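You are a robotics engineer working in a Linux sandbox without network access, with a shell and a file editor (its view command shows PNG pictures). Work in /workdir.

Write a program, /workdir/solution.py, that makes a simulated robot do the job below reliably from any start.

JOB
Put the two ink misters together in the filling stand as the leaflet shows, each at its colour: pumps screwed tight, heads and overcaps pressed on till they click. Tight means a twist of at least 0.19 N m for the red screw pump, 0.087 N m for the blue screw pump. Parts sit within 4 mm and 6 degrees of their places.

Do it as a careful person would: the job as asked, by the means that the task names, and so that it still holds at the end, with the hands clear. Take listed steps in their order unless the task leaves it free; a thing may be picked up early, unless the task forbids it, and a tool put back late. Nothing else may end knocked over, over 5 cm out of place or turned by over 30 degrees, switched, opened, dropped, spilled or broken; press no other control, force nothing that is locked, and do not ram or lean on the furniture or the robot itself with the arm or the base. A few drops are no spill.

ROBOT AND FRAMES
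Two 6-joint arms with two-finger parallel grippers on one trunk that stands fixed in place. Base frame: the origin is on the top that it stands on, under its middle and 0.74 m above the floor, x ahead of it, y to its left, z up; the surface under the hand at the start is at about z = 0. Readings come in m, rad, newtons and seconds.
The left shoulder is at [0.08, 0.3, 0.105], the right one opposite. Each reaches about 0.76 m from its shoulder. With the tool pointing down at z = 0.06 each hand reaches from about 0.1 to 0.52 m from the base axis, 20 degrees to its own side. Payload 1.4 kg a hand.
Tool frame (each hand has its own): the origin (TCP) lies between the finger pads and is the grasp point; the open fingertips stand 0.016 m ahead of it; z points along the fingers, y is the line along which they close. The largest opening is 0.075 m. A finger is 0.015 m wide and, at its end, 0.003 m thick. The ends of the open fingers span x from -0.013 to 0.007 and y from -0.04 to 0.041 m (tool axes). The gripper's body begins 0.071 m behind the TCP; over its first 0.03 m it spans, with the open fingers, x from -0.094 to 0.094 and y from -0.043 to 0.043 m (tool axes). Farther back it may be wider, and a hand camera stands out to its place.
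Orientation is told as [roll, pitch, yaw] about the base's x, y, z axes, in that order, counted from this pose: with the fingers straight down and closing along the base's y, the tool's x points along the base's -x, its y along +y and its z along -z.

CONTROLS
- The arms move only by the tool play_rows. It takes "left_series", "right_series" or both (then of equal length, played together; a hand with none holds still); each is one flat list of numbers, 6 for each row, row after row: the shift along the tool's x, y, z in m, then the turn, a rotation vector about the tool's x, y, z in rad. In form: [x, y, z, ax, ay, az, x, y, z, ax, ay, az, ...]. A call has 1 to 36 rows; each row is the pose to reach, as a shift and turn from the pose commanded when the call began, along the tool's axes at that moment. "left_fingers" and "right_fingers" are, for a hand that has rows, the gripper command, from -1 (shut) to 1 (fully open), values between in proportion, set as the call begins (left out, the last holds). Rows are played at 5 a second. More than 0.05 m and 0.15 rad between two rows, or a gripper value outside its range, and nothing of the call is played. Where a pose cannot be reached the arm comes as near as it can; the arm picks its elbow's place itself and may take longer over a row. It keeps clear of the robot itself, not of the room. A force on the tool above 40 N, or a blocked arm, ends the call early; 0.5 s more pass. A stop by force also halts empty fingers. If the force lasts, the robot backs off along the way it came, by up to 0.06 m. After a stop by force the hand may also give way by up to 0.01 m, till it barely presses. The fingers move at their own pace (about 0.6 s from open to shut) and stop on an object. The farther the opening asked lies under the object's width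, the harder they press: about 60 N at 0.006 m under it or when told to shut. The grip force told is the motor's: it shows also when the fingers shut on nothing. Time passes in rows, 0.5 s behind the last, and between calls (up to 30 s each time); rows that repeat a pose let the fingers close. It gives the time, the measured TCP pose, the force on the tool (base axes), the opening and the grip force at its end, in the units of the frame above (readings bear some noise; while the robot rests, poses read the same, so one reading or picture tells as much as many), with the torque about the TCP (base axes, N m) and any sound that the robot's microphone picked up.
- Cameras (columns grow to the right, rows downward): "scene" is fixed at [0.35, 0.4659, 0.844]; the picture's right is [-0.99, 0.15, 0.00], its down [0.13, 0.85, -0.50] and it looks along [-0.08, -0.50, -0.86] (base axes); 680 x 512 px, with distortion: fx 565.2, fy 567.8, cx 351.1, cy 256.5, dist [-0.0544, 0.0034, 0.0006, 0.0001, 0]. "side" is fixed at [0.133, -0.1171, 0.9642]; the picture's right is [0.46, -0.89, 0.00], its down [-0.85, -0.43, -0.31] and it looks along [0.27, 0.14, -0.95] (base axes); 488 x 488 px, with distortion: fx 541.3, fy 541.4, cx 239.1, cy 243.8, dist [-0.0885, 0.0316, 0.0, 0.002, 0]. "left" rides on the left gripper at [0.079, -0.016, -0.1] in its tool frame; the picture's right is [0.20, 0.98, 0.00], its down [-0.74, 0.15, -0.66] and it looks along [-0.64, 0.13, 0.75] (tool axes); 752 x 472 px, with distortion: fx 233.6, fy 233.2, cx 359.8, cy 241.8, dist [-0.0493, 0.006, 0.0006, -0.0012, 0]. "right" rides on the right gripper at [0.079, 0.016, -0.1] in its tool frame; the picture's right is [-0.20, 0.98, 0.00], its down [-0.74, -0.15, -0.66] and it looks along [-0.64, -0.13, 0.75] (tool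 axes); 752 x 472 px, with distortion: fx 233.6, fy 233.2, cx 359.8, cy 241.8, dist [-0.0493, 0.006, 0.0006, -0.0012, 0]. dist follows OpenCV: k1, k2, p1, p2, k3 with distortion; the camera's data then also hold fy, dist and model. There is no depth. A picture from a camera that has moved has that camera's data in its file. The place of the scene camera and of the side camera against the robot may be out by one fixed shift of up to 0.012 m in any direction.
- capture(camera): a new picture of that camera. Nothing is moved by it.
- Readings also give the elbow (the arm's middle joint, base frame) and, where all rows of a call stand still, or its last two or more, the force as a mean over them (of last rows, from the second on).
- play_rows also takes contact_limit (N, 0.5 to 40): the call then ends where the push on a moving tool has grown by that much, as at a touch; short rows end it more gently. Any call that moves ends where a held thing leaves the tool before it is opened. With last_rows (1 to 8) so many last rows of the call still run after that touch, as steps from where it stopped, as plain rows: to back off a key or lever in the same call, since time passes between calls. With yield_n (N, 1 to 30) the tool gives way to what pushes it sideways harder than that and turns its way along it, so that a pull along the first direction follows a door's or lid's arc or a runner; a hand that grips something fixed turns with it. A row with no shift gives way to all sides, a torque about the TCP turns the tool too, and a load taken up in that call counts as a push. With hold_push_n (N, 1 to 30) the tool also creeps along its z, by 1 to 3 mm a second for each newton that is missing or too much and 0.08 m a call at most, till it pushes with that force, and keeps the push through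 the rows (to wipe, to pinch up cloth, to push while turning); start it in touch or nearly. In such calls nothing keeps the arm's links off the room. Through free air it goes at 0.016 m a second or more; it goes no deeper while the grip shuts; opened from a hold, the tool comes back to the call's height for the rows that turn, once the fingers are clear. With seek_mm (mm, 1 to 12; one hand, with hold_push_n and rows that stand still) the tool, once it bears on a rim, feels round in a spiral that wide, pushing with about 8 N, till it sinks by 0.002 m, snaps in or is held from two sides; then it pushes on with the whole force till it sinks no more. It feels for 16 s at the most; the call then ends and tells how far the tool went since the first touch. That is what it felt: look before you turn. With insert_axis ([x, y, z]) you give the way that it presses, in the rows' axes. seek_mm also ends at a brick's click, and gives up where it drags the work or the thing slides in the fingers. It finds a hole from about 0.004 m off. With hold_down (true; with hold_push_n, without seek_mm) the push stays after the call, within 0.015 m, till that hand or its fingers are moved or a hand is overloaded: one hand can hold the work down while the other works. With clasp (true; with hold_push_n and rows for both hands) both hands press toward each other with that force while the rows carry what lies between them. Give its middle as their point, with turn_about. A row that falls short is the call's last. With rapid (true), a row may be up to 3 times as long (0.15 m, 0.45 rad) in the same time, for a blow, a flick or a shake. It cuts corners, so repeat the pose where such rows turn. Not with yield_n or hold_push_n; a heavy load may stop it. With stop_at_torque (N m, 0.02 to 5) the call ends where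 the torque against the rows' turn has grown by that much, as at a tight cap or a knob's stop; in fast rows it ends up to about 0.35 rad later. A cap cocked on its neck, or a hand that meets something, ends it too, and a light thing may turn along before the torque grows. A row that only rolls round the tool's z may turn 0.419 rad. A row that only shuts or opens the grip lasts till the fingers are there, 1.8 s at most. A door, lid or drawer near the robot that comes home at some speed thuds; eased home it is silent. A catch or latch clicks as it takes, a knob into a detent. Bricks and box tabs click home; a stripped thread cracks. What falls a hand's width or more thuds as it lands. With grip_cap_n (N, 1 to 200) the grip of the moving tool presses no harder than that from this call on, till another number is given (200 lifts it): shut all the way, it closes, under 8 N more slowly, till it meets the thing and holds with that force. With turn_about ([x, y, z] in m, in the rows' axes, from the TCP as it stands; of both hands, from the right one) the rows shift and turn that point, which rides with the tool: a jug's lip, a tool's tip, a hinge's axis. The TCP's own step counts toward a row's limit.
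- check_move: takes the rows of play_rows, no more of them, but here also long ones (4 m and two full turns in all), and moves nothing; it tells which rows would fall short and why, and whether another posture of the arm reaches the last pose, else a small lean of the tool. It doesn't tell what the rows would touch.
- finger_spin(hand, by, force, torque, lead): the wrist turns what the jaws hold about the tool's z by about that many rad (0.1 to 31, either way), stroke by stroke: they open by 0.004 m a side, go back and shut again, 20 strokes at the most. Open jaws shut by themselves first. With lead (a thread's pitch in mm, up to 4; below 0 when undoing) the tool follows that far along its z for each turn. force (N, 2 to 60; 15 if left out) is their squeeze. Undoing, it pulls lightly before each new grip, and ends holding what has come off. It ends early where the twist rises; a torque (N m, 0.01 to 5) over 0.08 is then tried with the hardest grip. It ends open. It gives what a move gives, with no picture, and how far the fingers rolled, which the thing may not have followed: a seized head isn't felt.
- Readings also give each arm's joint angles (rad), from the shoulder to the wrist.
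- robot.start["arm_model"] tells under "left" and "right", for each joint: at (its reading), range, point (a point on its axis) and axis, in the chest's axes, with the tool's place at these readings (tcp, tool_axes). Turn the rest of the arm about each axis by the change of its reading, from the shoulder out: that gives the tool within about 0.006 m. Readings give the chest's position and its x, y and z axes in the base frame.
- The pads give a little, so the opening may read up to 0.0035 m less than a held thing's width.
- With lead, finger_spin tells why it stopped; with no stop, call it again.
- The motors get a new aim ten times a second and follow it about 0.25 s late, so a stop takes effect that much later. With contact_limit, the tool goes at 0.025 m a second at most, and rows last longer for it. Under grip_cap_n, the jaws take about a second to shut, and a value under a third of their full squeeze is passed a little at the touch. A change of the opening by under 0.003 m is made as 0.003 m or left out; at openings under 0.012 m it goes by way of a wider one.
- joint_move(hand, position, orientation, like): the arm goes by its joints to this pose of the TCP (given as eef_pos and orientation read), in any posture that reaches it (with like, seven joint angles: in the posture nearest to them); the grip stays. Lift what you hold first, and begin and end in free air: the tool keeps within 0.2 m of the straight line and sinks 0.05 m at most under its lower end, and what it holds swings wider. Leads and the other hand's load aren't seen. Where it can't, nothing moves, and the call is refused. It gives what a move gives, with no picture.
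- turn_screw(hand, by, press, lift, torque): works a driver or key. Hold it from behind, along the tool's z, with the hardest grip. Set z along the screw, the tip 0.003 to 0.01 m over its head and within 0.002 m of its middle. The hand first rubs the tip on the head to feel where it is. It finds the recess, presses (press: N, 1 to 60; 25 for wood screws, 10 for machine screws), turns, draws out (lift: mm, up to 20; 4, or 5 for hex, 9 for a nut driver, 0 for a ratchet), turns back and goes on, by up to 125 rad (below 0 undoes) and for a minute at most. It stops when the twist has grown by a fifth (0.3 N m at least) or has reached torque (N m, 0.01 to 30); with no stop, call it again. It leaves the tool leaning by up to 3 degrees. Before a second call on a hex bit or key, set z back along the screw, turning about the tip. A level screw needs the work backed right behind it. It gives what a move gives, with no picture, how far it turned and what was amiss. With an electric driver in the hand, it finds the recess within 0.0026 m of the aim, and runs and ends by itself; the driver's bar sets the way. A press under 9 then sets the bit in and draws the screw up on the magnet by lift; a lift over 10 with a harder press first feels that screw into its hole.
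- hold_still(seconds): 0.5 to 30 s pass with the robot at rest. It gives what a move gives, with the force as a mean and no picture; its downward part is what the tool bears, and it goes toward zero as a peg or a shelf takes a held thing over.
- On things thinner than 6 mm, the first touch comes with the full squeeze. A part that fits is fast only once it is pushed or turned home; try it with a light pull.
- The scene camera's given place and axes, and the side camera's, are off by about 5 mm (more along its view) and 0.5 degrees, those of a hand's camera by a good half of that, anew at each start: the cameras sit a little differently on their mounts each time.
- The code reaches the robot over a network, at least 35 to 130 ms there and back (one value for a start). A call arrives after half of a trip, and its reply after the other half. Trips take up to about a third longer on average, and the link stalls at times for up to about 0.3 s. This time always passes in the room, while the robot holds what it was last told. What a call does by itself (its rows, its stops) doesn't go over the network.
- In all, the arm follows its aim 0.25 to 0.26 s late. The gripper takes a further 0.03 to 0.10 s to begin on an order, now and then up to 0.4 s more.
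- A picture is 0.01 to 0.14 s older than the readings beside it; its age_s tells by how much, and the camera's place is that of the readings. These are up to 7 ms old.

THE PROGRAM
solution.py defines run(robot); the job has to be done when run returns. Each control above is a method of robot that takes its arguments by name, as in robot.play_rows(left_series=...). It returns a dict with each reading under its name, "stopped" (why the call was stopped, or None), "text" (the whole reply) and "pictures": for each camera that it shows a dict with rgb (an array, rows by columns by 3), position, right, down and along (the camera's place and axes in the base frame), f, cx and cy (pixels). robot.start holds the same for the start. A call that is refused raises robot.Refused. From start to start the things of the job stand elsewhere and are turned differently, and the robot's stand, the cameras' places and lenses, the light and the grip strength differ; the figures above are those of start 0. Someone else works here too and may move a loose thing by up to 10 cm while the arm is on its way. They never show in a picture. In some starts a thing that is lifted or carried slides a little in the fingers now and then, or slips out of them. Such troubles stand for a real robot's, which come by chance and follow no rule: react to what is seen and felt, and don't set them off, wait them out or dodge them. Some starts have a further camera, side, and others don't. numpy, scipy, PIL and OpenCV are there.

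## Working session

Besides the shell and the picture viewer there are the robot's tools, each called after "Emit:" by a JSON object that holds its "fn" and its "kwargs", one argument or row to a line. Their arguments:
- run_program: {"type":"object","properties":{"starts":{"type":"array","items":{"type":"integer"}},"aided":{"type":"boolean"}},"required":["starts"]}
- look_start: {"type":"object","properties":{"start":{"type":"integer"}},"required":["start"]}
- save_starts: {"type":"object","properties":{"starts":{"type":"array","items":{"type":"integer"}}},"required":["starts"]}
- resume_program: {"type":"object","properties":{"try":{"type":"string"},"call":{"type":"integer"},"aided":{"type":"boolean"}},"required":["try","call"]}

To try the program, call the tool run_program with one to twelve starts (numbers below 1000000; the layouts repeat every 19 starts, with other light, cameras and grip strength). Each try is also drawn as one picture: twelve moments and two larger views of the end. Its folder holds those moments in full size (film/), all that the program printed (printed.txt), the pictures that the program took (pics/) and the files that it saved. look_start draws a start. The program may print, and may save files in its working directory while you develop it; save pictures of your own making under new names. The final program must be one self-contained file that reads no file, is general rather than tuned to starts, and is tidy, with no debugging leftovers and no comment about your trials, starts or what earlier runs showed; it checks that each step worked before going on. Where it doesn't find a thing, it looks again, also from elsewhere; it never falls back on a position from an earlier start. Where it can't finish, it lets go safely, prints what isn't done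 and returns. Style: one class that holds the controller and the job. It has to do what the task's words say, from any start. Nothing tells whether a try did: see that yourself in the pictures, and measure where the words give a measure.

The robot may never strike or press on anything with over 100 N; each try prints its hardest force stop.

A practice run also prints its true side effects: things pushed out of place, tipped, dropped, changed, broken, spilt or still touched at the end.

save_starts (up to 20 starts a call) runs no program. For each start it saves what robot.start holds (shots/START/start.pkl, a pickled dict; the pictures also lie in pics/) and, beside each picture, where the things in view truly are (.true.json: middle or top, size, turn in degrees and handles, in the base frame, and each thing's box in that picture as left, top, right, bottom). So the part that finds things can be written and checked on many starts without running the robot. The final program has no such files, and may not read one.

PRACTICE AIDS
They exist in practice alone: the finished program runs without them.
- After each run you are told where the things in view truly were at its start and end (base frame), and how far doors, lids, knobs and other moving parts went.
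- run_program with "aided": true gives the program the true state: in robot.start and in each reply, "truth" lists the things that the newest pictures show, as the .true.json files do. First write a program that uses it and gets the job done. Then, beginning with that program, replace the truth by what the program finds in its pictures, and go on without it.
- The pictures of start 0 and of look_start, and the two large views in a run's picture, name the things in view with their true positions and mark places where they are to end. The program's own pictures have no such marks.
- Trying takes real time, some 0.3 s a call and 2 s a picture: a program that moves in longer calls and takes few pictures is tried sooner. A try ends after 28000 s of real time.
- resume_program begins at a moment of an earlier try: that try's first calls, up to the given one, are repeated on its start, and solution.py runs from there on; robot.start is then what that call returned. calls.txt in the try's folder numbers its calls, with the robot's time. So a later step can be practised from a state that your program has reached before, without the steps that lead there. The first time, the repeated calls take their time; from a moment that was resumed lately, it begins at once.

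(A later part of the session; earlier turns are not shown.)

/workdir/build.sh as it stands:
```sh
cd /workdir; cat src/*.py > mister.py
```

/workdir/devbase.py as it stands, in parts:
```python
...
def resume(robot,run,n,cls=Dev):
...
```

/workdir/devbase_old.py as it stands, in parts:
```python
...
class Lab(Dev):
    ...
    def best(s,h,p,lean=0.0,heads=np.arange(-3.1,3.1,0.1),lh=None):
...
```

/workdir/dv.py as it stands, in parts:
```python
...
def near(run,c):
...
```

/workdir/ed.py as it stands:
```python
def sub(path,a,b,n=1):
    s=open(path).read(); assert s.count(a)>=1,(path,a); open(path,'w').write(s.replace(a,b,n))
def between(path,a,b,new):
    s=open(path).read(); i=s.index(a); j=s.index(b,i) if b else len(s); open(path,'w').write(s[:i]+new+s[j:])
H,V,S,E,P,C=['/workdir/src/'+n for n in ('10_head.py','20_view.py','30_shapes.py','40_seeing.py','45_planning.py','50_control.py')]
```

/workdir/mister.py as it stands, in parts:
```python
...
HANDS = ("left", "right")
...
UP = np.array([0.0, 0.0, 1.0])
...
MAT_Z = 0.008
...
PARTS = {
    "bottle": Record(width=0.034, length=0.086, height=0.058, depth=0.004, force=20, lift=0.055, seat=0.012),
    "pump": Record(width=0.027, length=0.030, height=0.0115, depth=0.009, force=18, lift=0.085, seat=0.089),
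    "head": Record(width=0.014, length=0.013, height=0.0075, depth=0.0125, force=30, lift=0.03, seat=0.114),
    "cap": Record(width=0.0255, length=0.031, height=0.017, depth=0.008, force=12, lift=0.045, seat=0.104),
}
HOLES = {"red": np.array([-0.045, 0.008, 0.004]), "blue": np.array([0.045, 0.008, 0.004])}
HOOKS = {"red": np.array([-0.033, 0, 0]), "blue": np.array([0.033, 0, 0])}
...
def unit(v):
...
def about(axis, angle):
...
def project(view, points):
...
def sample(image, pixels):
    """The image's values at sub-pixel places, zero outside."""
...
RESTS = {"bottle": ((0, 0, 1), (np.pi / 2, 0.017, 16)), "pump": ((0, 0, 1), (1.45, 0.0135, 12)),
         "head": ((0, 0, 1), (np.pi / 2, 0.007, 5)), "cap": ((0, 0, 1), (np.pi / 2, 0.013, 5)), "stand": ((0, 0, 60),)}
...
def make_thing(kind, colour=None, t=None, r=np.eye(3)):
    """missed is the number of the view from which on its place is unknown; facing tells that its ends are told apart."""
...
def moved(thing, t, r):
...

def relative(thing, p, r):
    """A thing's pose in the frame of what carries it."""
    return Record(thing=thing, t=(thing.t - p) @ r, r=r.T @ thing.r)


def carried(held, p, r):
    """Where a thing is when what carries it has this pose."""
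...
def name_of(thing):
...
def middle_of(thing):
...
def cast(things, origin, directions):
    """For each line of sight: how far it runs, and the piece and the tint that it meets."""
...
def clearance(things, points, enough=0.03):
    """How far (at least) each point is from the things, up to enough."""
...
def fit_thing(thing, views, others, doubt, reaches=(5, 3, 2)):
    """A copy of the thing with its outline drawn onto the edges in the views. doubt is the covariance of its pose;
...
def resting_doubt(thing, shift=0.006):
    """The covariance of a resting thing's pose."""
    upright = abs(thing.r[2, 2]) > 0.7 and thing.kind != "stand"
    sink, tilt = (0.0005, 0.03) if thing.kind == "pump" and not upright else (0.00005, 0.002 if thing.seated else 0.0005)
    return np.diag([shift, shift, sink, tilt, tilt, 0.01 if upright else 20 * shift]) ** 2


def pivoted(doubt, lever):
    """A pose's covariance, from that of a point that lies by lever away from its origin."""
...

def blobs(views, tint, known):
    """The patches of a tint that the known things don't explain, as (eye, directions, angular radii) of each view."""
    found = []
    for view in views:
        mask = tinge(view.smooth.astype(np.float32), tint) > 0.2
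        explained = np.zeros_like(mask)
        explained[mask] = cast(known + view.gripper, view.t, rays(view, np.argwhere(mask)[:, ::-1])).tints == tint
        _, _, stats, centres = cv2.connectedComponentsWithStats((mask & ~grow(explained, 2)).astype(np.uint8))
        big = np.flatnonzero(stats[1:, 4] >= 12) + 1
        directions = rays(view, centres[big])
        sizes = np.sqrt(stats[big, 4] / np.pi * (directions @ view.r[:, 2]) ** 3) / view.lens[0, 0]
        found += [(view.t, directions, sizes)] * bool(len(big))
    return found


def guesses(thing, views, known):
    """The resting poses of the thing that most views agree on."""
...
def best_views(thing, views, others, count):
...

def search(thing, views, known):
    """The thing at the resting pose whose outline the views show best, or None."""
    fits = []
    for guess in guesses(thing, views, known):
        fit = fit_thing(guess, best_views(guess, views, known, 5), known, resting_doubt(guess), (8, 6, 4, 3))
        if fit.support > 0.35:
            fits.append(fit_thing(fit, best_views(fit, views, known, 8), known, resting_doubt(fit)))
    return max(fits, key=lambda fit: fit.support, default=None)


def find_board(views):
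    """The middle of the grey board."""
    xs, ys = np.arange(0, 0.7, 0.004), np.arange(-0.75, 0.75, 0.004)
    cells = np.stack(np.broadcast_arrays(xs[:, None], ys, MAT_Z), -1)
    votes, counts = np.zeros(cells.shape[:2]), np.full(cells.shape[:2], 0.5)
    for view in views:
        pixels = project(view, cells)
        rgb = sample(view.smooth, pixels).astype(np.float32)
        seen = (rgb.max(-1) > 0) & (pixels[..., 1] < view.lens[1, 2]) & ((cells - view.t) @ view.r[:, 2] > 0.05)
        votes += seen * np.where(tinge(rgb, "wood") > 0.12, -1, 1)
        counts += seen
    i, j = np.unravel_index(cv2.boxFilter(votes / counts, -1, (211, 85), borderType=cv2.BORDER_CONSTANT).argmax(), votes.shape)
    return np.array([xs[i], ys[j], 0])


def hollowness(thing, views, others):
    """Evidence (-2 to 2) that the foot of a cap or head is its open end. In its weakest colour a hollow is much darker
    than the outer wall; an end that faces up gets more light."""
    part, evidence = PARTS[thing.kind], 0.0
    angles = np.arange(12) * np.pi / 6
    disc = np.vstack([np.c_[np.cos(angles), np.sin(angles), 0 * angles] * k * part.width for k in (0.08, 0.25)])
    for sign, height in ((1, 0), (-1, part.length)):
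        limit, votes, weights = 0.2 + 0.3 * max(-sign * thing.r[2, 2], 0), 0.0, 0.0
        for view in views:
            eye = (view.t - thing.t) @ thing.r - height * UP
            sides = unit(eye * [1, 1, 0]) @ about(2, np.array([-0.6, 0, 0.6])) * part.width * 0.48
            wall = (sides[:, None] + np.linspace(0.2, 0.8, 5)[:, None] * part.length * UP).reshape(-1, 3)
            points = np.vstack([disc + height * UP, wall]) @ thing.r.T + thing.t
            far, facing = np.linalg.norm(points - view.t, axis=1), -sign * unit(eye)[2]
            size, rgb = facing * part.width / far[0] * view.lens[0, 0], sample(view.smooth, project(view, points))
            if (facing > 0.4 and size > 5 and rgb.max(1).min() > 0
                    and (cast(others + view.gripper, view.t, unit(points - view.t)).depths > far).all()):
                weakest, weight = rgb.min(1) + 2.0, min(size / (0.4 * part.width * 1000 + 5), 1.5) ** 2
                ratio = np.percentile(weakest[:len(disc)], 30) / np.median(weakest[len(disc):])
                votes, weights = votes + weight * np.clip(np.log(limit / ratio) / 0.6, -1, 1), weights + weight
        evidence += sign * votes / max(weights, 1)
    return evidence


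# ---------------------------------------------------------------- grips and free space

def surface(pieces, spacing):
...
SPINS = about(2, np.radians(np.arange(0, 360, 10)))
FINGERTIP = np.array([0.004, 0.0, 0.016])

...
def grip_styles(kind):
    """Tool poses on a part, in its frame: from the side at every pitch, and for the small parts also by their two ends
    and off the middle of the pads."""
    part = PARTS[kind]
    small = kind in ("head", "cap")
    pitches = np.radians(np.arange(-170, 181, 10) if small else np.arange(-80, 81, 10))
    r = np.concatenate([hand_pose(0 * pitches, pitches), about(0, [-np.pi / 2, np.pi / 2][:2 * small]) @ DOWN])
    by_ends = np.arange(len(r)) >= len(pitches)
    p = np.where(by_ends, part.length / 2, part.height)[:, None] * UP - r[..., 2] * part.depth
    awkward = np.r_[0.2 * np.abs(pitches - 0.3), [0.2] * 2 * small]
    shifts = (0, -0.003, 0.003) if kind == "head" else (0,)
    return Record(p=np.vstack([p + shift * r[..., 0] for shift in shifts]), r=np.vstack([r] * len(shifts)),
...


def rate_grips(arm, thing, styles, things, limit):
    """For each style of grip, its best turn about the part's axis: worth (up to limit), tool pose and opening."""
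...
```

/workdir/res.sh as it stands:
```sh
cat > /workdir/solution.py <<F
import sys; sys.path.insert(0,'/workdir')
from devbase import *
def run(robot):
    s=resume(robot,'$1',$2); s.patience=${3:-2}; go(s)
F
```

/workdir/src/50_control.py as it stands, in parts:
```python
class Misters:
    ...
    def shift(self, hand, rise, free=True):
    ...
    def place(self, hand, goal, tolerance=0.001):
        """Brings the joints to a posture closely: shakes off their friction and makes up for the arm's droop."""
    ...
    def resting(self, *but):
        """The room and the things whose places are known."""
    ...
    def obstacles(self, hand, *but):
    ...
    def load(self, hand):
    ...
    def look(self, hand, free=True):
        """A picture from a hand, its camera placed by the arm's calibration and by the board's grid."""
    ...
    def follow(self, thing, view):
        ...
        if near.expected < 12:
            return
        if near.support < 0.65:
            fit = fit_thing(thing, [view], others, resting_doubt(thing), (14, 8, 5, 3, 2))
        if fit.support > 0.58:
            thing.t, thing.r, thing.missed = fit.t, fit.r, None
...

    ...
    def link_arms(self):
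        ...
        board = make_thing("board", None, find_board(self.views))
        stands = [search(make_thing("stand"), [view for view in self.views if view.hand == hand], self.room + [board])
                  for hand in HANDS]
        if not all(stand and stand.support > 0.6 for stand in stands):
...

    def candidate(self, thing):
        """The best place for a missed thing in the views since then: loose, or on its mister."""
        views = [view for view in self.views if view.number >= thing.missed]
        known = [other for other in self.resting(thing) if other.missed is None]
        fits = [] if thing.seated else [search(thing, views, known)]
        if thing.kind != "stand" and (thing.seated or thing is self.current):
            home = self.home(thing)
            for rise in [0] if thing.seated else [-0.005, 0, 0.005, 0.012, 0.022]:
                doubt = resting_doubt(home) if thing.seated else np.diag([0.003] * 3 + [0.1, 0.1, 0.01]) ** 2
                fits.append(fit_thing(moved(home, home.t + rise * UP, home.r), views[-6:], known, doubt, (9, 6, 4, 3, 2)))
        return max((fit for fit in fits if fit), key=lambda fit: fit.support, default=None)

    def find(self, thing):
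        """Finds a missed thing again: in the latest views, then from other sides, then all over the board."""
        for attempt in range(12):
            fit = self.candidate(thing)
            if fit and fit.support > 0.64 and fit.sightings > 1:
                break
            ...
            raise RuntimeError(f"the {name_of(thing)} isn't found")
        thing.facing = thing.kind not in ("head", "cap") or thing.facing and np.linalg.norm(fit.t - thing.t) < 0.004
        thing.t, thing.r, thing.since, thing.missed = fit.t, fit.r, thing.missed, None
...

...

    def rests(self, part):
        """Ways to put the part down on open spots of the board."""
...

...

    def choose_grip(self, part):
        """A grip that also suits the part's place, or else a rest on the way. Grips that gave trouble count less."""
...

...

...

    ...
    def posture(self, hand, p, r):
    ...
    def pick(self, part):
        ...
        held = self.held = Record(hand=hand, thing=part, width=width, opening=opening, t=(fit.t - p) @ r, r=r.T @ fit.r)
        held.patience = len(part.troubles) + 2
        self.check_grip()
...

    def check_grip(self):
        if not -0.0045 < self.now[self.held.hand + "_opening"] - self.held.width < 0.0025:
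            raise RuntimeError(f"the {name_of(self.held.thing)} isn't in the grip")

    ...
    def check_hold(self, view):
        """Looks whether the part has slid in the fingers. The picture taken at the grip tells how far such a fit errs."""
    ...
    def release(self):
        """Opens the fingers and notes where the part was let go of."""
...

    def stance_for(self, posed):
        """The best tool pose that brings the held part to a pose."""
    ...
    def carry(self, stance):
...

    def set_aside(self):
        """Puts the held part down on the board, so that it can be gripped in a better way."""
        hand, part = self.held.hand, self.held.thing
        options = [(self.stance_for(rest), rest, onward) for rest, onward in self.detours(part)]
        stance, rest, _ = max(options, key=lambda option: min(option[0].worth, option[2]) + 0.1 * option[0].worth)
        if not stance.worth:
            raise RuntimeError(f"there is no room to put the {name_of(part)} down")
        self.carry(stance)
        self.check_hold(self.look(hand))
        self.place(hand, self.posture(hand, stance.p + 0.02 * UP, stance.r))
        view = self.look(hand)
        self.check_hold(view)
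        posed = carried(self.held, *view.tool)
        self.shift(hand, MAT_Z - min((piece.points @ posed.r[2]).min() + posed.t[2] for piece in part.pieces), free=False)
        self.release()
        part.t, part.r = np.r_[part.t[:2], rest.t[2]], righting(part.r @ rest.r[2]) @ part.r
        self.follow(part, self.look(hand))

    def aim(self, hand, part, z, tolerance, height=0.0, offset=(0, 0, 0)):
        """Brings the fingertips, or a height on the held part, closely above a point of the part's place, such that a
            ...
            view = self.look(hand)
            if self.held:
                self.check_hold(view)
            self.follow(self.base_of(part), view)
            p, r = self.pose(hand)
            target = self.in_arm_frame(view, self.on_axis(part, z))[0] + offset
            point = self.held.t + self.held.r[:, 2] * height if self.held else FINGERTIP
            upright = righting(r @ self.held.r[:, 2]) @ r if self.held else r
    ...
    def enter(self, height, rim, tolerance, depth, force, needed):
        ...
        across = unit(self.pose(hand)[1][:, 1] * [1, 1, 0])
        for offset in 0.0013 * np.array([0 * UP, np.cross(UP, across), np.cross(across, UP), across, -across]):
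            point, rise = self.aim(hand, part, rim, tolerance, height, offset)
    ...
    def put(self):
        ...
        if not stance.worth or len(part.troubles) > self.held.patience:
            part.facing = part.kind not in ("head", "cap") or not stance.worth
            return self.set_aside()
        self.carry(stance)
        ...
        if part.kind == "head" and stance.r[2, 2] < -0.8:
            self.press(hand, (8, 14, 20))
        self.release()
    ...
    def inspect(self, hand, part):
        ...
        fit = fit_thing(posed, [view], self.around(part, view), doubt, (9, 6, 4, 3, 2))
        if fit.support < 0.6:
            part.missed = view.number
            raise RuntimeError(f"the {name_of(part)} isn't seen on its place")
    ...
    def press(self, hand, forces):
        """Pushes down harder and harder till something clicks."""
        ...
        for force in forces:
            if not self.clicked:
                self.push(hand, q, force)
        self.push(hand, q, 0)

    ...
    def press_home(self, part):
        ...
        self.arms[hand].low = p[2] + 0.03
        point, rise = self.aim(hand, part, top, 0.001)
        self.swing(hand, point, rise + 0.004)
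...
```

View /workdir/view/a.png

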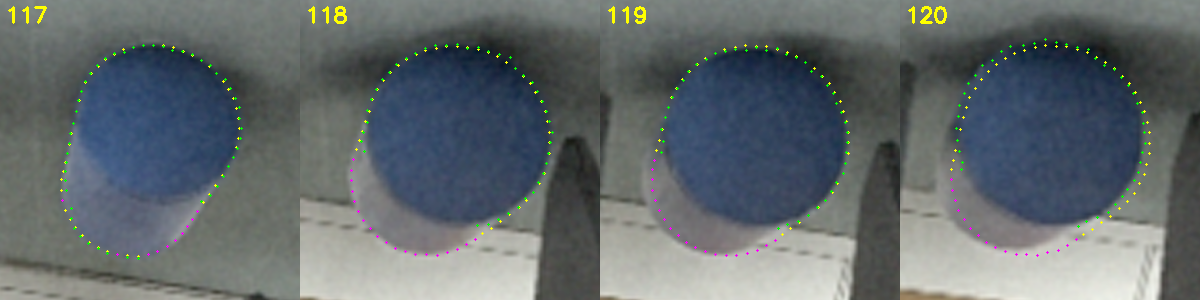

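```bash
cd /workdir && python3 - <<'E'
from ed import *
# follow
sub(C,'''        if near.support < 0.65:
            fit = fit_thing(thing, [view], others, resting_doubt(thing), (14, 8, 5, 3, 2))
''','''        if near.support < 0.65:
            fit = favoured(near, fit_thing(thing, [view], others, resting_doubt(thing), (14, 8, 5, 3, 2)))
''')
sub(E,'''def blobs(views''','''def favoured(fit, freer):
    """The freer of two fits only if the views clearly favour it."""
    return freer if freer.support > fit.support + 0.1 else fit


def blobs(views''')
between(E,'def search(thing','def find_board','''def leaning(fit, views, known):
    """A fit, or one that is free to lean and to rise."""
    if fit.support > 0.75 or fit.kind == "stand" or fit.sightings < 2:
        return fit
    doubt = pivoted(np.diag([0.004] * 3 + [0.2] * 3) ** 2, middle_of(fit) - fit.t)
    return favoured(fit, fit_thing(fit, best_views(fit, views, known, 8), known, doubt, (8, 6, 5, 4, 3, 2)))


def search(thing, views, known):
    """Fits of the thing at the resting poses whose outlines the views show best."""
    fits = [fit_thing(guess, best_views(guess, views, known, 5), known, resting_doubt(guess), (8, 6, 4, 3))
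            for guess in guesses(thing, views, known)]
    return [fit_thing(fit, best_views(fit, views, known, 8), known, resting_doubt(fit))
            for fit in fits if fit.support > 0.25]


def best_fit(fits):
    return max(fits, key=lambda fit: fit.support, default=None)


''')
between(E,'def hollowness','# ---------------------------------------------------------------- grips','''def hollowness(thing, views, others):
    """Evidence (-2 to 2) that the foot of a cap or head is its open end. A head's socket is darker than the face round
    it. A cap's hollow is much darker than its outer wall, though less so where it faces the light."""
    part, socket, evidence = PARTS[thing.kind], thing.kind == "head", 0.0
    ring = about(2, np.arange(12) * np.pi / 6)[:, 0] * part.width
    disc = np.vstack([ring * share for share in ((0.03, 0.08) if socket else (0.08, 0.25))])
    for sign, height in ((1, 0), (-1, part.length)):
        limit, votes, weights = 0.55 if socket else 0.2 + 0.3 * max(-sign * thing.r[2, 2], 0), 0.0, 0.0
        for view in views:
            eye = (view.t - thing.t) @ thing.r - height * UP
            sides = unit(eye * [1, 1, 0]) @ about(2, np.array([-0.6, 0, 0.6])) * part.width * 0.48
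            wall = (sides[:, None] + np.linspace(0.2, 0.8, 5)[:, None] * part.length * UP).reshape(-1, 3)
            points = np.vstack([disc + height * UP, ring * 0.33 + height * UP if socket else wall]) @ thing.r.T + thing.t
            far, facing = np.linalg.norm(points - view.t, axis=1), -sign * unit(eye)[2]
            size, rgb = facing * part.width / far[0] * view.lens[0, 0], sample(view.smooth, project(view, points))
            if (facing > 0.4 and size > 5 + 4 * socket and rgb.max(1).min() > 0
                    and (cast(others + view.gripper, view.t, unit(points - view.t)).depths > far).all()):
                light = (rgb.max(1) if socket else rgb.min(1)) + 2.0
                ratio = np.percentile(light[:len(disc)], 30) / np.median(light[len(disc):])
                weight = min(size / (0.4 * part.width * 1000 + 5), 1.5) ** 2
                votes, weights = votes + weight * np.clip(np.log(limit / ratio) / 0.5, -1, 1), weights + weight
        evidence += sign * votes / max(weights, 1)
    return evidence


''')
sub(C,'''        stands = [search(make_thing("stand"), [view for view in self.views if view.hand == hand], self.room + [board])
                  for hand in HANDS]''','''        stands = [best_fit(search(make_thing("stand"), [view for view in self.views if view.hand == hand],
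                                  self.room + [board])) for hand in HANDS]''')
between(C,'    def candidate(self','    def find(self','''    def candidate(self, thing):
        """The best place for a missed thing in the views since then: loose, or on its mister."""
        views = [view for view in self.views if view.number >= thing.missed]
        known = [other for other in self.resting(thing) if other.missed is None]
        if thing.seated:
            return fit_thing(self.home(thing), views[-6:], known, resting_doubt(thing), (9, 6, 4, 3, 2))
        fits = search(thing, views, known)
        if thing is self.current:
            home, doubt = self.home(thing), np.diag([0.001, 0.001, 0.003, 0.01, 0.01, 0.01]) ** 2
            fits += [fit_thing(moved(home, home.t + rise * UP, home.r), views[-6:], known, doubt, (9, 6, 4, 3, 2))
                     for rise in (-0.005, 0, 0.005, 0.012, 0.022)]
        fits.sort(key=lambda fit: -fit.support)
        if fits and fits[0].support < 0.75:
            return favoured(fits[0], best_fit(leaning(fit, views, known) for fit in fits[:4]))
        return best_fit(fits)

''')
sub(E,'''    if fit.support > 0.75 or fit.kind == "stand" or fit.sightings < 2:
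        return fit
    doubt = pivoted(np.diag([0.004] * 3 + [0.2] * 3) ** 2, middle_of(fit) - fit.t)
    return favoured(fit, fit_thing(fit, best_views(fit, views, known, 8), known, doubt, (8, 6, 5, 4, 3, 2)))
''','''    if fit.kind == "stand" or fit.sightings < 2:
        return fit
    doubt = pivoted(np.diag([0.004] * 3 + [0.2] * 3) ** 2, middle_of(fit) - fit.t)
    return fit_thing(fit, best_views(fit, views, known, 8), known, doubt, (8, 6, 5, 4, 3, 2))
''')
sub(E,'"""A fit, or one that is free to lean and to rise."""','"""A part fitted anew, free to lean and to rise."""')
# rests
between(C,'    def rests(self','    def choose_grip','''    def open_spots(self, part):
        """An open spot of the board for each hand."""
        spots = self.room[1].t + [(x, y, 0.03) for x in np.arange(-0.11, 0.11, 0.02) for y in np.arange(-0.34, 0.35, 0.02)]
        openness = clearance(self.resting(part)[len(self.room):], spots, 0.07)
        return [spots[(openness - 0.15 * np.linalg.norm(spots[:, :2] - [0.3, y], axis=1)).argmax()] for y in (0.16, -0.16)]

    def grips(self, hand, posed, part, styles, limit=9.0):
        return rate_grips(self.arms[hand], posed, styles, self.obstacles(hand, part), limit)

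    def detours(self, part):
        """Poses to let go of the part in, each with the worth of the best grip that takes it on from there to its
        place. A head or cap that is upside down is let go of aslant, so that it falls on its side."""
        styles, inverted, found = grip_styles(part.kind), part.r[2, 2] < -0.5, []
        homes = {hand: self.grips(hand, self.home(part), part, styles).worth for hand in HANDS}
        for spot, (tilt, _, _) in product(self.open_spots(part), RESTS[part.kind][part.kind == "pump" or inverted:]):
            for spin in about(2, np.arange(12 if tilt else 1) * np.pi / 6):
                rest = laid(part, spot, spin @ about(1, tilt))
                onward = max((self.grips(hand, rest, part, styles, homes[hand]).worth - styles.awkward).max()
                             for hand in HANDS)
                found += [(laid(part, spot, spin @ about(1, tilt + slant)), max(onward, 0.05) - 0.2 * slant)
                          for slant in ((0, 0.25, 0.5) if inverted else (0,))]
        return found

''')
sub(S,'''def relative(thing''','''def lowest(thing):
    return min((piece.points @ thing.r[2]).min() for piece in thing.pieces) + thing.t[2]


def laid(thing, spot, r):
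    """The thing on a spot of the board."""
    return moved(thing, np.r_[spot[:2], MAT_Z - lowest(moved(thing, np.zeros(3), r))], r)


def relative(thing''')
between(C,'    def set_aside(self','    def aim(self','''    def set_aside(self):
        """Puts the held part down on the board, so that it can be gripped in a better way."""
        hand, part = self.held.hand, self.held.thing
        ways = self.detours(part) + [(laid(part, spot, part.r), -0.5) for spot in self.open_spots(part)]
        options = [(self.stance_for(rest), onward) for rest, onward in ways]
        options = [(min(stance.worth, onward) + 0.1 * stance.worth, stance) for stance, onward in options if stance.worth]
        if not options:
            raise RuntimeError(f"there is no room to put the {name_of(part)} down")
        _, stance = max(options, key=lambda option: option[0])
        self.carry(stance)
        self.check_hold(self.look(hand))
        self.place(hand, self.posture(hand, stance.p + 0.02 * UP, stance.r))
        view = self.look(hand)
        self.check_hold(view)
        self.shift(hand, MAT_Z - lowest(carried(self.held, *view.tool)), free=False)
        self.lose()

''')
sub(C,'''    def stance_for(self''','''    def lose(self):
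        """Lets go of the part where it has to be looked for afterwards."""
        part = self.held.thing
        part.missed, part.facing = self.pictures + 1, part.kind not in SMALL
        self.release()

    def stance_for(self''')
sub(C,'''        if self.held:
            part, lost = self.held.thing, not -0.0045 < self.now[self.held.hand + "_opening"] - self.held.width < 0.0025
            if lost or self.clicked:
                self.release()
                part.missed, part.facing = self.pictures + 1, part.kind not in ("head", "cap")
''','''        if self.held and (self.clicked or not self.gripping()):
            self.lose()
''')
sub(C,'''    def check_grip(self):
        if not -0.0045 < self.now[self.held.hand + "_opening"] - self.held.width < 0.0025:
''','''    def gripping(self):
        return -0.0045 < self.now[self.held.hand + "_opening"] - self.held.width < 0.0025

    def check_grip(self):
        if not self.gripping():
''')
sub(C,'''            part.facing = part.kind not in ("head", "cap") or not stance.worth
''','')
sub(C,'thing.kind not in ("head", "cap")','thing.kind not in SMALL')
sub(S,'kind not in ("head", "cap")','kind not in SMALL')
sub(P,'small = kind in ("head", "cap")','small = kind in SMALL')
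sub(H,'HOLES = {','SMALL = ("head", "cap")\nHOLES = {')
sub(C,'held.patience = len(part.troubles) + 2','held.patience = len(part.troubles) + (1 if part.kind in SMALL else 5)')
# entries
sub(C,'''        for offset in 0.0013 * np.array([0 * UP, np.cross(UP, across), np.cross(across, UP), across, -across]):''',
'''        ahead = np.cross(UP, across)
        for offset in max(1.3 * tolerance, 0.0007) * np.array([0 * UP, ahead, -ahead, 0 * UP, across, -across]):''')
sub(C,'self.press(hand, (8, 14, 20))','self.press(hand, (8, 14, 20, 26))')
sub(C,'if fit.support < 0.6:\n            part.missed','if fit.support < 0.48:\n            part.missed')
# pressing
sub(C,'self.held.r[:, 2] * height if self.held else FINGERTIP','self.held.r[:, 2] * height if self.held else CORNER')
sub(P,'FINGERTIP = np.array([0.004, 0.0, 0.016])','FINGERTIP, CORNER = np.array([0.004, 0.0, 0.016]), np.array([0.007, 0.0, 0.016])')
sub(C,'point, rise = self.aim(hand, part, top, 0.001)','''ahead = unit(r[:, 0] * [1, 1, 0]) * (0, 0.0015, 0, -0.0015)[len(part.troubles) % 4]
        point, rise = self.aim(hand, part, top, 0.001, offset=ahead)''')
sub(C,'''            if not self.clicked:
                raise RuntimeError(f"the {name_of(part)} doesn't click")''','''            if not self.clicked:
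                part.missed = self.pictures
                raise RuntimeError(f"the {name_of(part)} doesn't click")''')
E
sh build.sh; sed -i 's/\[0:9:8\]/[0:9:8]/' a4.py; python3 a4.py 034_start4 034_start5 034_start6 034_start7 034_start8 032_start1 032_start2 032_start3 034_start11; python3 - <<'E'
from dv import *
s=load('runs/034_start4/ck/s410.pkl'); th=s['things']['head','red']; others=[t for t in s['things'].values() if t is not th]+s['room']
print(th.r[2,2],[round(hollowness(th,[v],others),2) for v in s['views'] if v.number>=th.since])
E
```

```text
runs/034_start4/ck/s38.pkl ['rhead S 1.00', 'bhead S 0.92', 'rcap L 1.00', 'bcap L 0.24']
runs/034_start4/ck/s287.pkl ['rhead S 0.00', 'bhead S 1.00', 'rcap L 0.00', 'bcap L 1.00']
runs/034_start5/ck/s38.pkl ['rhead S 0.87', 'bhead S 1.00', 'rcap L 0.55', 'bcap L 1.00']
runs/034_start5/ck/s230.pkl ['rhead S 1.00', 'bhead S 1.00', 'rcap L 0.87', 'bcap L 1.00']
runs/034_start6/ck/s38.pkl ['rhead S 0.77', 'bhead S 1.00', 'rcap L 1.00', 'bcap L 0.00']
runs/034_start6/ck/s282.pkl ['rhead S 0.42', 'bhead S 1.00', 'rcap L 0.00', 'bcap L 0.00']
runs/034_start7/ck/s38.pkl ['rhead S 0.99', 'bhead S 1.00', 'rcap L 0.61', 'bcap L 0.95']
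runs/034_start7/ck/s215.pkl ['rhead S 1.00', 'bhead S 1.00', 'rcap L 0.71', 'bcap L 0.98']
runs/034_start8/ck/s38.pkl ['rhead S 1.00', 'bhead S 1.00', 'rcap S 1.00', 'bcap L 0.88']
runs/034_start8/ck/s240.pkl ['rhead S 1.00', 'bhead S 1.00', 'rcap S 0.87', 'bcap L 0.91']
runs/032_start1/ck/s38.pkl ['rhead S 0.89', 'bhead S 1.00', 'rcap L 1.20', 'bcap L 0.68']
runs/032_start1/ck/s219.pkl ['rhead S 1.00', 'bhead S 1.00', 'rcap L 0.40', 'bcap L 0.93']
runs/032_start2/ck/s38.pkl ['rhead S 0.86', 'bhead S 1.00', 'rcap L 0.34', 'bcap S 1.00']
runs/032_start2/ck/s243.pkl ['rhead S 1.00', 'bhead S 1.00', 'rcap L 0.23', 'bcap S 1.00']
runs/032_start3/ck/s38.pkl ['rhead S 0.95', 'bhead S 1.00', 'rcap S 1.00', 'bcap L 0.34']
runs/032_start3/ck/s215.pkl ['rhead S 1.00', 'bhead S 1.00', 'rcap S 0.96', 'bcap L 0.85']
runs/034_start11/ck/s38.pkl ['rhead S 1.00', 'bhead S 0.00', 'rcap L 1.00', 'bcap L 1.31']
runs/034_start11/ck/s207.pkl ['rhead S 0.99', 'bhead S 1.00', 'rcap L 0.00', 'bcap L 1.71']
-0.9999999999622693 [np.float64(-0.58), np.float64(0.46), np.float64(0.4), np.float64(0.85), np.float64(0.15)]Traceback (most recent call last):
  File "<stdin>", line 35, in <module>
  File "/workdir/ed.py", line 4, in between
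    s=open(path).read(); i=s.index(a); j=s.index(b,i) if b else len(s); open(path,'w').write(s[:i]+new+s[j:])
                                         ~~~~~~~^^^^^
ValueError: substring not found
```

```bash
cd /workdir && cat > /tmp/e1.py <<'E'
from ed import *
between(E,'def hollowness',None,'''def hollowness(thing, views, others):
    """Evidence (-2 to 2) that the foot of a cap or head is its open end. A head's socket is darker than the face round
    it. A cap's hollow is much darker than its outer wall, though less so where it faces the light."""
    part, socket, evidence = PARTS[thing.kind], thing.kind == "head", 0.0
    ring = about(2, np.arange(12) * np.pi / 6)[:, 0] * part.width
    disc = np.vstack([ring * share for share in ((0.03, 0.08) if socket else (0.08, 0.25))])
    for sign, height in ((1, 0), (-1, part.length)):
        limit, votes, weights = 0.55 if socket else 0.2 + 0.3 * max(-sign * thing.r[2, 2], 0), 0.0, 0.0
        for view in views:
            eye = (view.t - thing.t) @ thing.r - height * UP
            sides = unit(eye * [1, 1, 0]) @ about(2, np.array([-0.6, 0, 0.6])) * part.width * 0.48
            wall = (sides[:, None] + np.linspace(0.2, 0.8, 5)[:, None] * part.length * UP).reshape(-1, 3)
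            points = np.vstack([disc + height * UP, ring * 0.33 + height * UP if socket else wall]) @ thing.r.T + thing.t
            far, facing = np.linalg.norm(points - view.t, axis=1), -sign * unit(eye)[2]
            size, rgb = facing * part.width / far[0] * view.lens[0, 0], sample(view.smooth, project(view, points))
            if (facing > 0.4 and size > 5 + 4 * socket and rgb.max(1).min() > 0
                    and (cast(others + view.gripper, view.t, unit(points - view.t)).depths > far).all()):
                light = (rgb.max(1) if socket else rgb.min(1)) + 2.0
                ratio = np.percentile(light[:len(disc)], 30) / np.median(light[len(disc):])
                weight = min(size / (0.4 * part.width * 1000 + 5), 1.5) ** 2
                votes, weights = votes + weight * np.clip(np.log(limit / ratio) / 0.5, -1, 1), weights + weight
        evidence += sign * votes / max(weights, 1)
    return evidence


''')
sub(C,'''        stands = [search(make_thing("stand"), [view for view in self.views if view.hand == hand], self.room + [board])
                  for hand in HANDS]''','''        stands = [best_fit(search(make_thing("stand"), [view for view in self.views if view.hand == hand],
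                                  self.room + [board])) for hand in HANDS]''')
between(C,'    def candidate(self','    def find(self','''    def candidate(self, thing):
        """The best place for a missed thing in the views since then: loose, or on its mister."""
        views = [view for view in self.views if view.number >= thing.missed]
        known = [other for other in self.resting(thing) if other.missed is None]
        if thing.seated:
            return fit_thing(self.home(thing), views[-6:], known, resting_doubt(thing), (9, 6, 4, 3, 2))
        fits = search(thing, views, known)
        if thing is self.current:
            home, doubt = self.home(thing), np.diag([0.001, 0.001, 0.003, 0.01, 0.01, 0.01]) ** 2
            fits += [fit_thing(moved(home, home.t + rise * UP, home.r), views[-6:], known, doubt, (9, 6, 4, 3, 2))
                     for rise in (-0.005, 0, 0.005, 0.012, 0.022)]
        fits.sort(key=lambda fit: -fit.support)
        if fits and fits[0].support < 0.75:
            return favoured(fits[0], best_fit(leaning(fit, views, known) for fit in fits[:4]))
        return best_fit(fits)

''')
sub(E,'''    if fit.support > 0.75 or fit.kind == "stand" or fit.sightings < 2:
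        return fit
    doubt = pivoted(np.diag([0.004] * 3 + [0.2] * 3) ** 2, middle_of(fit) - fit.t)
    return favoured(fit, fit_thing(fit, best_views(fit, views, known, 8), known, doubt, (8, 6, 5, 4, 3, 2)))
''','''    if fit.kind == "stand" or fit.sightings < 2:
        return fit
    doubt = pivoted(np.diag([0.004] * 3 + [0.2] * 3) ** 2, middle_of(fit) - fit.t)
    return fit_thing(fit, best_views(fit, views, known, 8), known, doubt, (8, 6, 5, 4, 3, 2))
''')
sub(E,'"""A fit, or one that is free to lean and to rise."""','"""A part fitted anew, free to lean and to rise."""')
# rests
between(C,'    def rests(self','    def choose_grip','''    def open_spots(self, part):
        """An open spot of the board for each hand."""
        spots = self.room[1].t + [(x, y, 0.03) for x in np.arange(-0.11, 0.11, 0.02) for y in np.arange(-0.34, 0.35, 0.02)]
        openness = clearance(self.resting(part)[len(self.room):], spots, 0.07)
        return [spots[(openness - 0.15 * np.linalg.norm(spots[:, :2] - [0.3, y], axis=1)).argmax()] for y in (0.16, -0.16)]

    def grips(self, hand, posed, part, styles, limit=9.0):
        return rate_grips(self.arms[hand], posed, styles, self.obstacles(hand, part), limit)

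    def detours(self, part):
        """Poses to let go of the part in, each with the worth of the best grip that takes it on from there to its
        place. A head or cap that is upside down is let go of aslant, so that it falls on its side."""
        styles, inverted, found = grip_styles(part.kind), part.r[2, 2] < -0.5, []
        homes = {hand: self.grips(hand, self.home(part), part, styles).worth for hand in HANDS}
        for spot, (tilt, _, _) in product(self.open_spots(part), RESTS[part.kind][part.kind == "pump" or inverted:]):
            for spin in about(2, np.arange(12 if tilt else 1) * np.pi / 6):
                rest = laid(part, spot, spin @ about(1, tilt))
                onward = max((self.grips(hand, rest, part, styles, homes[hand]).worth - styles.awkward).max()
                             for hand in HANDS)
                found += [(laid(part, spot, spin @ about(1, tilt + slant)), max(onward, 0.05) - 0.2 * slant)
                          for slant in ((0, 0.25, 0.5) if inverted else (0,))]
        return found

''')
sub(S,'''def relative(thing''','''def lowest(thing):
    return min((piece.points @ thing.r[2]).min() for piece in thing.pieces) + thing.t[2]


def laid(thing, spot, r):
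    """The thing on a spot of the board."""
    return moved(thing, np.r_[spot[:2], MAT_Z - lowest(moved(thing, np.zeros(3), r))], r)


def relative(thing''')
between(C,'    def set_aside(self','    def aim(self','''    def set_aside(self):
        """Puts the held part down on the board, so that it can be gripped in a better way."""
        hand, part = self.held.hand, self.held.thing
        ways = self.detours(part) + [(laid(part, spot, part.r), -0.5) for spot in self.open_spots(part)]
        options = [(self.stance_for(rest), onward) for rest, onward in ways]
        options = [(min(stance.worth, onward) + 0.1 * stance.worth, stance) for stance, onward in options if stance.worth]
        if not options:
            raise RuntimeError(f"there is no room to put the {name_of(part)} down")
        _, stance = max(options, key=lambda option: option[0])
        self.carry(stance)
        self.check_hold(self.look(hand))
        self.place(hand, self.posture(hand, stance.p + 0.02 * UP, stance.r))
        view = self.look(hand)
        self.check_hold(view)
        self.shift(hand, MAT_Z - lowest(carried(self.held, *view.tool)), free=False)
        self.lose()

''')
sub(C,'''    def stance_for(self''','''    def lose(self):
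        """Lets go of the part where it has to be looked for afterwards."""
        part = self.held.thing
        part.missed, part.facing = self.pictures + 1, part.kind not in SMALL
        self.release()

    def stance_for(self''')
sub(C,'''        if self.held:
            part, lost = self.held.thing, not -0.0045 < self.now[self.held.hand + "_opening"] - self.held.width < 0.0025
            if lost or self.clicked:
                self.release()
                part.missed, part.facing = self.pictures + 1, part.kind not in ("head", "cap")
''','''        if self.held and (self.clicked or not self.gripping()):
            self.lose()
''')
sub(C,'''    def check_grip(self):
        if not -0.0045 < self.now[self.held.hand + "_opening"] - self.held.width < 0.0025:
''','''    def gripping(self):
        return -0.0045 < self.now[self.held.hand + "_opening"] - self.held.width < 0.0025

    def check_grip(self):
        if not self.gripping():
''')
sub(C,'''            part.facing = part.kind not in ("head", "cap") or not stance.worth
''','')
sub(C,'thing.kind not in ("head", "cap")','thing.kind not in SMALL')
sub(S,'kind not in ("head", "cap")','kind not in SMALL')
sub(P,'small = kind in ("head", "cap")','small = kind in SMALL')
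sub(H,'HOLES = {','SMALL = ("head", "cap")\nHOLES = {')
sub(C,'held.patience = len(part.troubles) + 2','held.patience = len(part.troubles) + (1 if part.kind in SMALL else 5)')
# entries
sub(C,'''        for offset in 0.0013 * np.array([0 * UP, np.cross(UP, across), np.cross(across, UP), across, -across]):''',
'''        ahead = np.cross(UP, across)
        for offset in max(1.3 * tolerance, 0.0007) * np.array([0 * UP, ahead, -ahead, 0 * UP, across, -across]):''')
sub(C,'self.press(hand, (8, 14, 20))','self.press(hand, (8, 14, 20, 26))')
sub(C,'if fit.support < 0.6:\n            part.missed','if fit.support < 0.48:\n            part.missed')
# pressing
sub(C,'self.held.r[:, 2] * height if self.held else FINGERTIP','self.held.r[:, 2] * height if self.held else CORNER')
sub(P,'FINGERTIP = np.array([0.004, 0.0, 0.016])','FINGERTIP, CORNER = np.array([0.004, 0.0, 0.016]), np.array([0.007, 0.0, 0.016])')
sub(C,'point, rise = self.aim(hand, part, top, 0.001)','''ahead = unit(r[:, 0] * [1, 1, 0]) * (0, 0.0015, 0, -0.0015)[len(part.troubles) % 4]
        point, rise = self.aim(hand, part, top, 0.001, offset=ahead)''')
sub(C,'''            if not self.clicked:
                raise RuntimeError(f"the {name_of(part)} doesn't click")''','''            if not self.clicked:
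                part.missed = self.pictures
                raise RuntimeError(f"the {name_of(part)} doesn't click")''')
E
PYTHONPATH=. python3 /tmp/e1.py; sh build.sh; python3 a4.py 034_start4 034_start5 034_start6 034_start7 034_start8 032_start1 032_start2 032_start3 034_start11 | cut -c6-; python3 - <<'E'
from dv import *
s=load('runs/034_start4/ck/s410.pkl'); th=s['things']['head','red']; others=[t for t in s['things'].values() if t is not th]+s['room']
print(th.r[2,2],[round(hollowness(th,[v],others),2) for v in s['views'] if v.number>=th.since])
E
```

```text
034_start4/ck/s38.pkl ['rhead S 0.00', 'bhead S 1.00', 'rcap L 1.00', 'bcap L 0.24']
034_start4/ck/s287.pkl ['rhead S 0.00', 'bhead S 0.00', 'rcap L 0.00', 'bcap L 1.00']
034_start5/ck/s38.pkl ['rhead S 0.75', 'bhead S 1.00', 'rcap L 0.52', 'bcap L 1.00']
034_start5/ck/s230.pkl ['rhead S 1.00', 'bhead S 1.00', 'rcap L 0.94', 'bcap L 1.00']
034_start6/ck/s38.pkl ['rhead S 1.00', 'bhead S 0.79', 'rcap L 1.00', 'bcap L 0.00']
034_start6/ck/s282.pkl ['rhead S 0.00', 'bhead S 1.00', 'rcap L 0.00', 'bcap L 0.00']
034_start7/ck/s38.pkl ['rhead S 1.00', 'bhead S 0.91', 'rcap L 0.61', 'bcap L 0.95']
034_start7/ck/s215.pkl ['rhead S 1.00', 'bhead S 1.00', 'rcap L 0.71', 'bcap L 0.99']
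034_start8/ck/s38.pkl ['rhead S 0.82', 'bhead S 1.00', 'rcap S 1.00', 'bcap L 0.93']
034_start8/ck/s240.pkl ['rhead S 0.00', 'bhead S 1.00', 'rcap S 0.97', 'bcap L 0.92']
032_start1/ck/s38.pkl ['rhead S 1.00', 'bhead S 1.00', 'rcap L 1.23', 'bcap L 0.81']
032_start1/ck/s219.pkl ['rhead S 0.00', 'bhead S 0.00', 'rcap L 0.47', 'bcap L 0.98']
032_start2/ck/s38.pkl ['rhead S 0.00', 'bhead S 1.00', 'rcap L 0.34', 'bcap S 1.00']
032_start2/ck/s243.pkl ['rhead S 0.00', 'bhead S 1.00', 'rcap L 0.27', 'bcap S 1.00']
032_start3/ck/s38.pkl ['rhead S 1.00', 'bhead S 0.75', 'rcap S 1.00', 'bcap L 0.34']
032_start3/ck/s215.pkl ['rhead S 1.00', 'bhead S 1.00', 'rcap S 1.00', 'bcap L 0.86']
034_start11/ck/s38.pkl ['rhead S 1.00', 'bhead S 0.00', 'rcap L 1.00', 'bcap L 1.31']
034_start11/ck/s207.pkl ['rhead S 0.00', 'bhead S 1.00', 'rcap L 0.00', 'bcap L 1.71']
-0.9999999999622693 [0.0, np.float64(0.22), np.float64(0.85), np.float64(1.0), np.float64(0.75)]
```

```bash
cd /workdir && python3 - <<'E'
from ed import *
sub(E,'sink, tilt = (0.0005, 0.03) if','sink, tilt = (0.001, 0.1) if')
E
sh build.sh && python3 -m pyflakes mister.py 2>&1 | head; grep -n "def lose\|def gripping\|def open_spots\|CORNER\|def leaning\|def best_fit\|SMALL =" mister.py | cut -c1-110; sh res.sh 034_start4 410 6; cat solution.py
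```

```text
python3.13: No module named pyflakes
25:SMALL = ("head", "cap")
690:def leaning(fit, views, known):
706:def best_fit(fits):
766:FINGERTIP, CORNER = np.array([0.004, 0.0, 0.016]), np.array([0.007, 0.0, 0.016])
1243:    def open_spots(self, part):
1332:    def gripping(self):
1370:    def lose(self):
1416:            point = self.held.t + self.held.r[:, 2] * height if self.held else CORNER
import sys; sys.path.insert(0,'/workdir')
from devbase import *
def run(robot):
    s=resume(robot,'034_start4',410); s.patience=6; go(s)
```

Emit:
{"fn": "resume_program", "kwargs": {
  "try": "034_start4",
  "call": 410,
  "aided": true
}}

```text
start 4: the program ran to its end; ended at 1083 s after 0 calls; force stops 0; side effects: none; picture: runs/042_start4/film.png
truly, at the start (base frame, m): filling stand middle [0.275, 0.1, 0.023], turned -90.0 degrees; red spray bottle middle [0.401, 0.299, 0.051], turned -66.0 degrees; blue spray bottle middle [0.333, 0.106, 0.051], turned 1.0 degrees; red screw pump middle [0.375, -0.173, 0.066], turned -90.0 degrees; red spray head middle [0.258, -0.068, 0.015], turned 2.0 degrees; red overcap middle [0.331, 0.306, 0.021], turned -93.0 degrees; blue screw pump middle [0.375, -0.107, 0.066], turned -90.0 degrees; blue spray head middle [0.283, 0.248, 0.015], turned -70.0 degrees; blue overcap middle [0.367, 0.0, 0.021], turned -53.0 degrees; pump rack middle [0.375, -0.14, 0.045], turned -90.0 degrees; mister project board middle [0.305, 0.1, 0.004], turned -90.0 degrees; mister leaflet middle [0.575, 0.1, 0.133], turned -90.0 degrees; folded teal t-shirt middle [0.276, -0.704, 0.01], turned -91.0 degrees; folded teal t-shirt middle [0.271, -0.709, 0.03], turned -89.0 degrees
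truly, at the end (base frame, m): filling stand middle [0.275, 0.1, 0.023], turned -90.0 degrees; red spray bottle middle [0.282, 0.146, 0.055], turned 99.0 degrees; blue spray bottle middle [0.283, 0.054, 0.055], turned 173.0 degrees; red screw pump middle [0.282, 0.146, 0.072], turned 144.0 degrees; red spray head middle [0.257, -0.065, 0.015], turned 2.0 degrees; red overcap middle [0.33, 0.303, 0.02], turned -120.0 degrees; blue screw pump middle [0.283, 0.054, 0.072], turned 133.0 degrees; blue overcap middle [0.366, -0.003, 0.02], turned -100.0 degrees; pump rack middle [0.375, -0.14, 0.045], turned -90.0 degrees; mister project board middle [0.305, 0.1, 0.004], turned -90.0 degrees; mister leaflet middle [0.575, 0.1, 0.133], turned -90.0 degrees; folded teal t-shirt middle [0.271, -0.709, 0.03], turned -89.0 degrees; folded teal t-shirt middle [0.276, -0.704, 0.01], turned -91.0 degrees
for spot, (tilt, _, _) in product(self.open_spots(part), RESTS[part.kind][part.kind == "pump" or inverted:]):
                                                             ~~~~~~~~~~~~~~~~^^^^^^^^^^^^^^^^^^^^^^^^^^^^^^^^^^
TypeError: slice indices must be integers or None or have an __index__ method

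calls 410 t 1083
```

```bash
cd /workdir && python3 - <<'E'
from ed import *
sub(C,'''        for spot, (tilt, _, _) in product(self.open_spots(part), RESTS[part.kind][part.kind == "pump" or inverted:]):''',
'''        rests = RESTS[part.kind][1:] if inverted or part.kind == "pump" else RESTS[part.kind]
        for spot, (tilt, _, _) in product(self.open_spots(part), rests):''')
E
sh build.sh && cat > t5.py <<'E'
from dv import *
class R: pass
s=resume(R(),'034_start4',410); os.remove('log.txt'); s.f=sys.stdout
t0=time.time(); part=s.things['head','red']; h,p,r,op,w=s.choose_grip(part); print(h,p*1000,np.degrees(np.arccos(-r[2,2])),op,w,time.time()-t0)
E
OMP_NUM_THREADS=1 python3 t5.py
```

```text
right [275.61 -88.09  25.83] 30.000495983224845 0.022 0.014 36.501219034194946
```

Emit:
{"fn": "resume_program", "kwargs": {
  "try": "034_start4",
  "call": 410,
  "aided": true
}}

```text
start 4: the program ran to its end; ended at 1822 s after 234 calls; force stops 0; side effects: none; picture: runs/043_start4/film.png
truly, at the start (base frame, m): filling stand middle [0.275, 0.1, 0.023], turned -90.0 degrees; red spray bottle middle [0.401, 0.299, 0.051], turned -66.0 degrees; blue spray bottle middle [0.333, 0.106, 0.051], turned 1.0 degrees; red screw pump middle [0.375, -0.173, 0.066], turned -90.0 degrees; red spray head middle [0.258, -0.068, 0.015], turned 2.0 degrees; red overcap middle [0.331, 0.306, 0.021], turned -93.0 degrees; blue screw pump middle [0.375, -0.107, 0.066], turned -90.0 degrees; blue spray head middle [0.283, 0.248, 0.015], turned -70.0 degrees; blue overcap middle [0.367, 0.0, 0.021], turned -53.0 degrees; pump rack middle [0.375, -0.14, 0.045], turned -90.0 degrees; mister project board middle [0.305, 0.1, 0.004], turned -90.0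 degrees; mister leaflet middle [0.575, 0.1, 0.133], turned -90.0 degrees; folded teal t-shirt middle [0.276, -0.704, 0.01], turned -91.0 degrees; folded teal t-shirt middle [0.271, -0.709, 0.03], turned -89.0 degrees
truly, at the end (base frame, m): filling stand middle [0.275, 0.1, 0.023], turned -90.0 degrees; red spray bottle middle [0.284, 0.145, 0.055], turned 103.0 degrees; blue spray bottle middle [0.282, 0.054, 0.055], turned 173.0 degrees; red screw pump middle [0.284, 0.145, 0.072], turned 148.0 degrees; red overcap middle [0.284, 0.145, 0.12], turned 124.0 degrees; blue screw pump middle [0.282, 0.054, 0.072], turned 133.0 degrees; blue overcap middle [0.282, 0.054, 0.12], turned -84.0 degrees; pump rack middle [0.375, -0.14, 0.045], turned -90.0 degrees; mister project board middle [0.305, 0.1, 0.004], turned -90.0 degrees; folded teal t-shirt middle [0.271, -0.709, 0.03], turned -89.0 degrees; folded teal t-shirt middle [0.276, -0.704, 0.01], turned -91.0 degrees; mister leaflet middle [0.575, 0.1, 0.133], turned -90.0 degrees
Both misters are put together.
calls 644 t 1822 414:the red head isn't seen where it was; 432:the left arm was stopped: stopped in row 6 (left hand): the held thing left the tool; the commanded pose is now the measured one
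```

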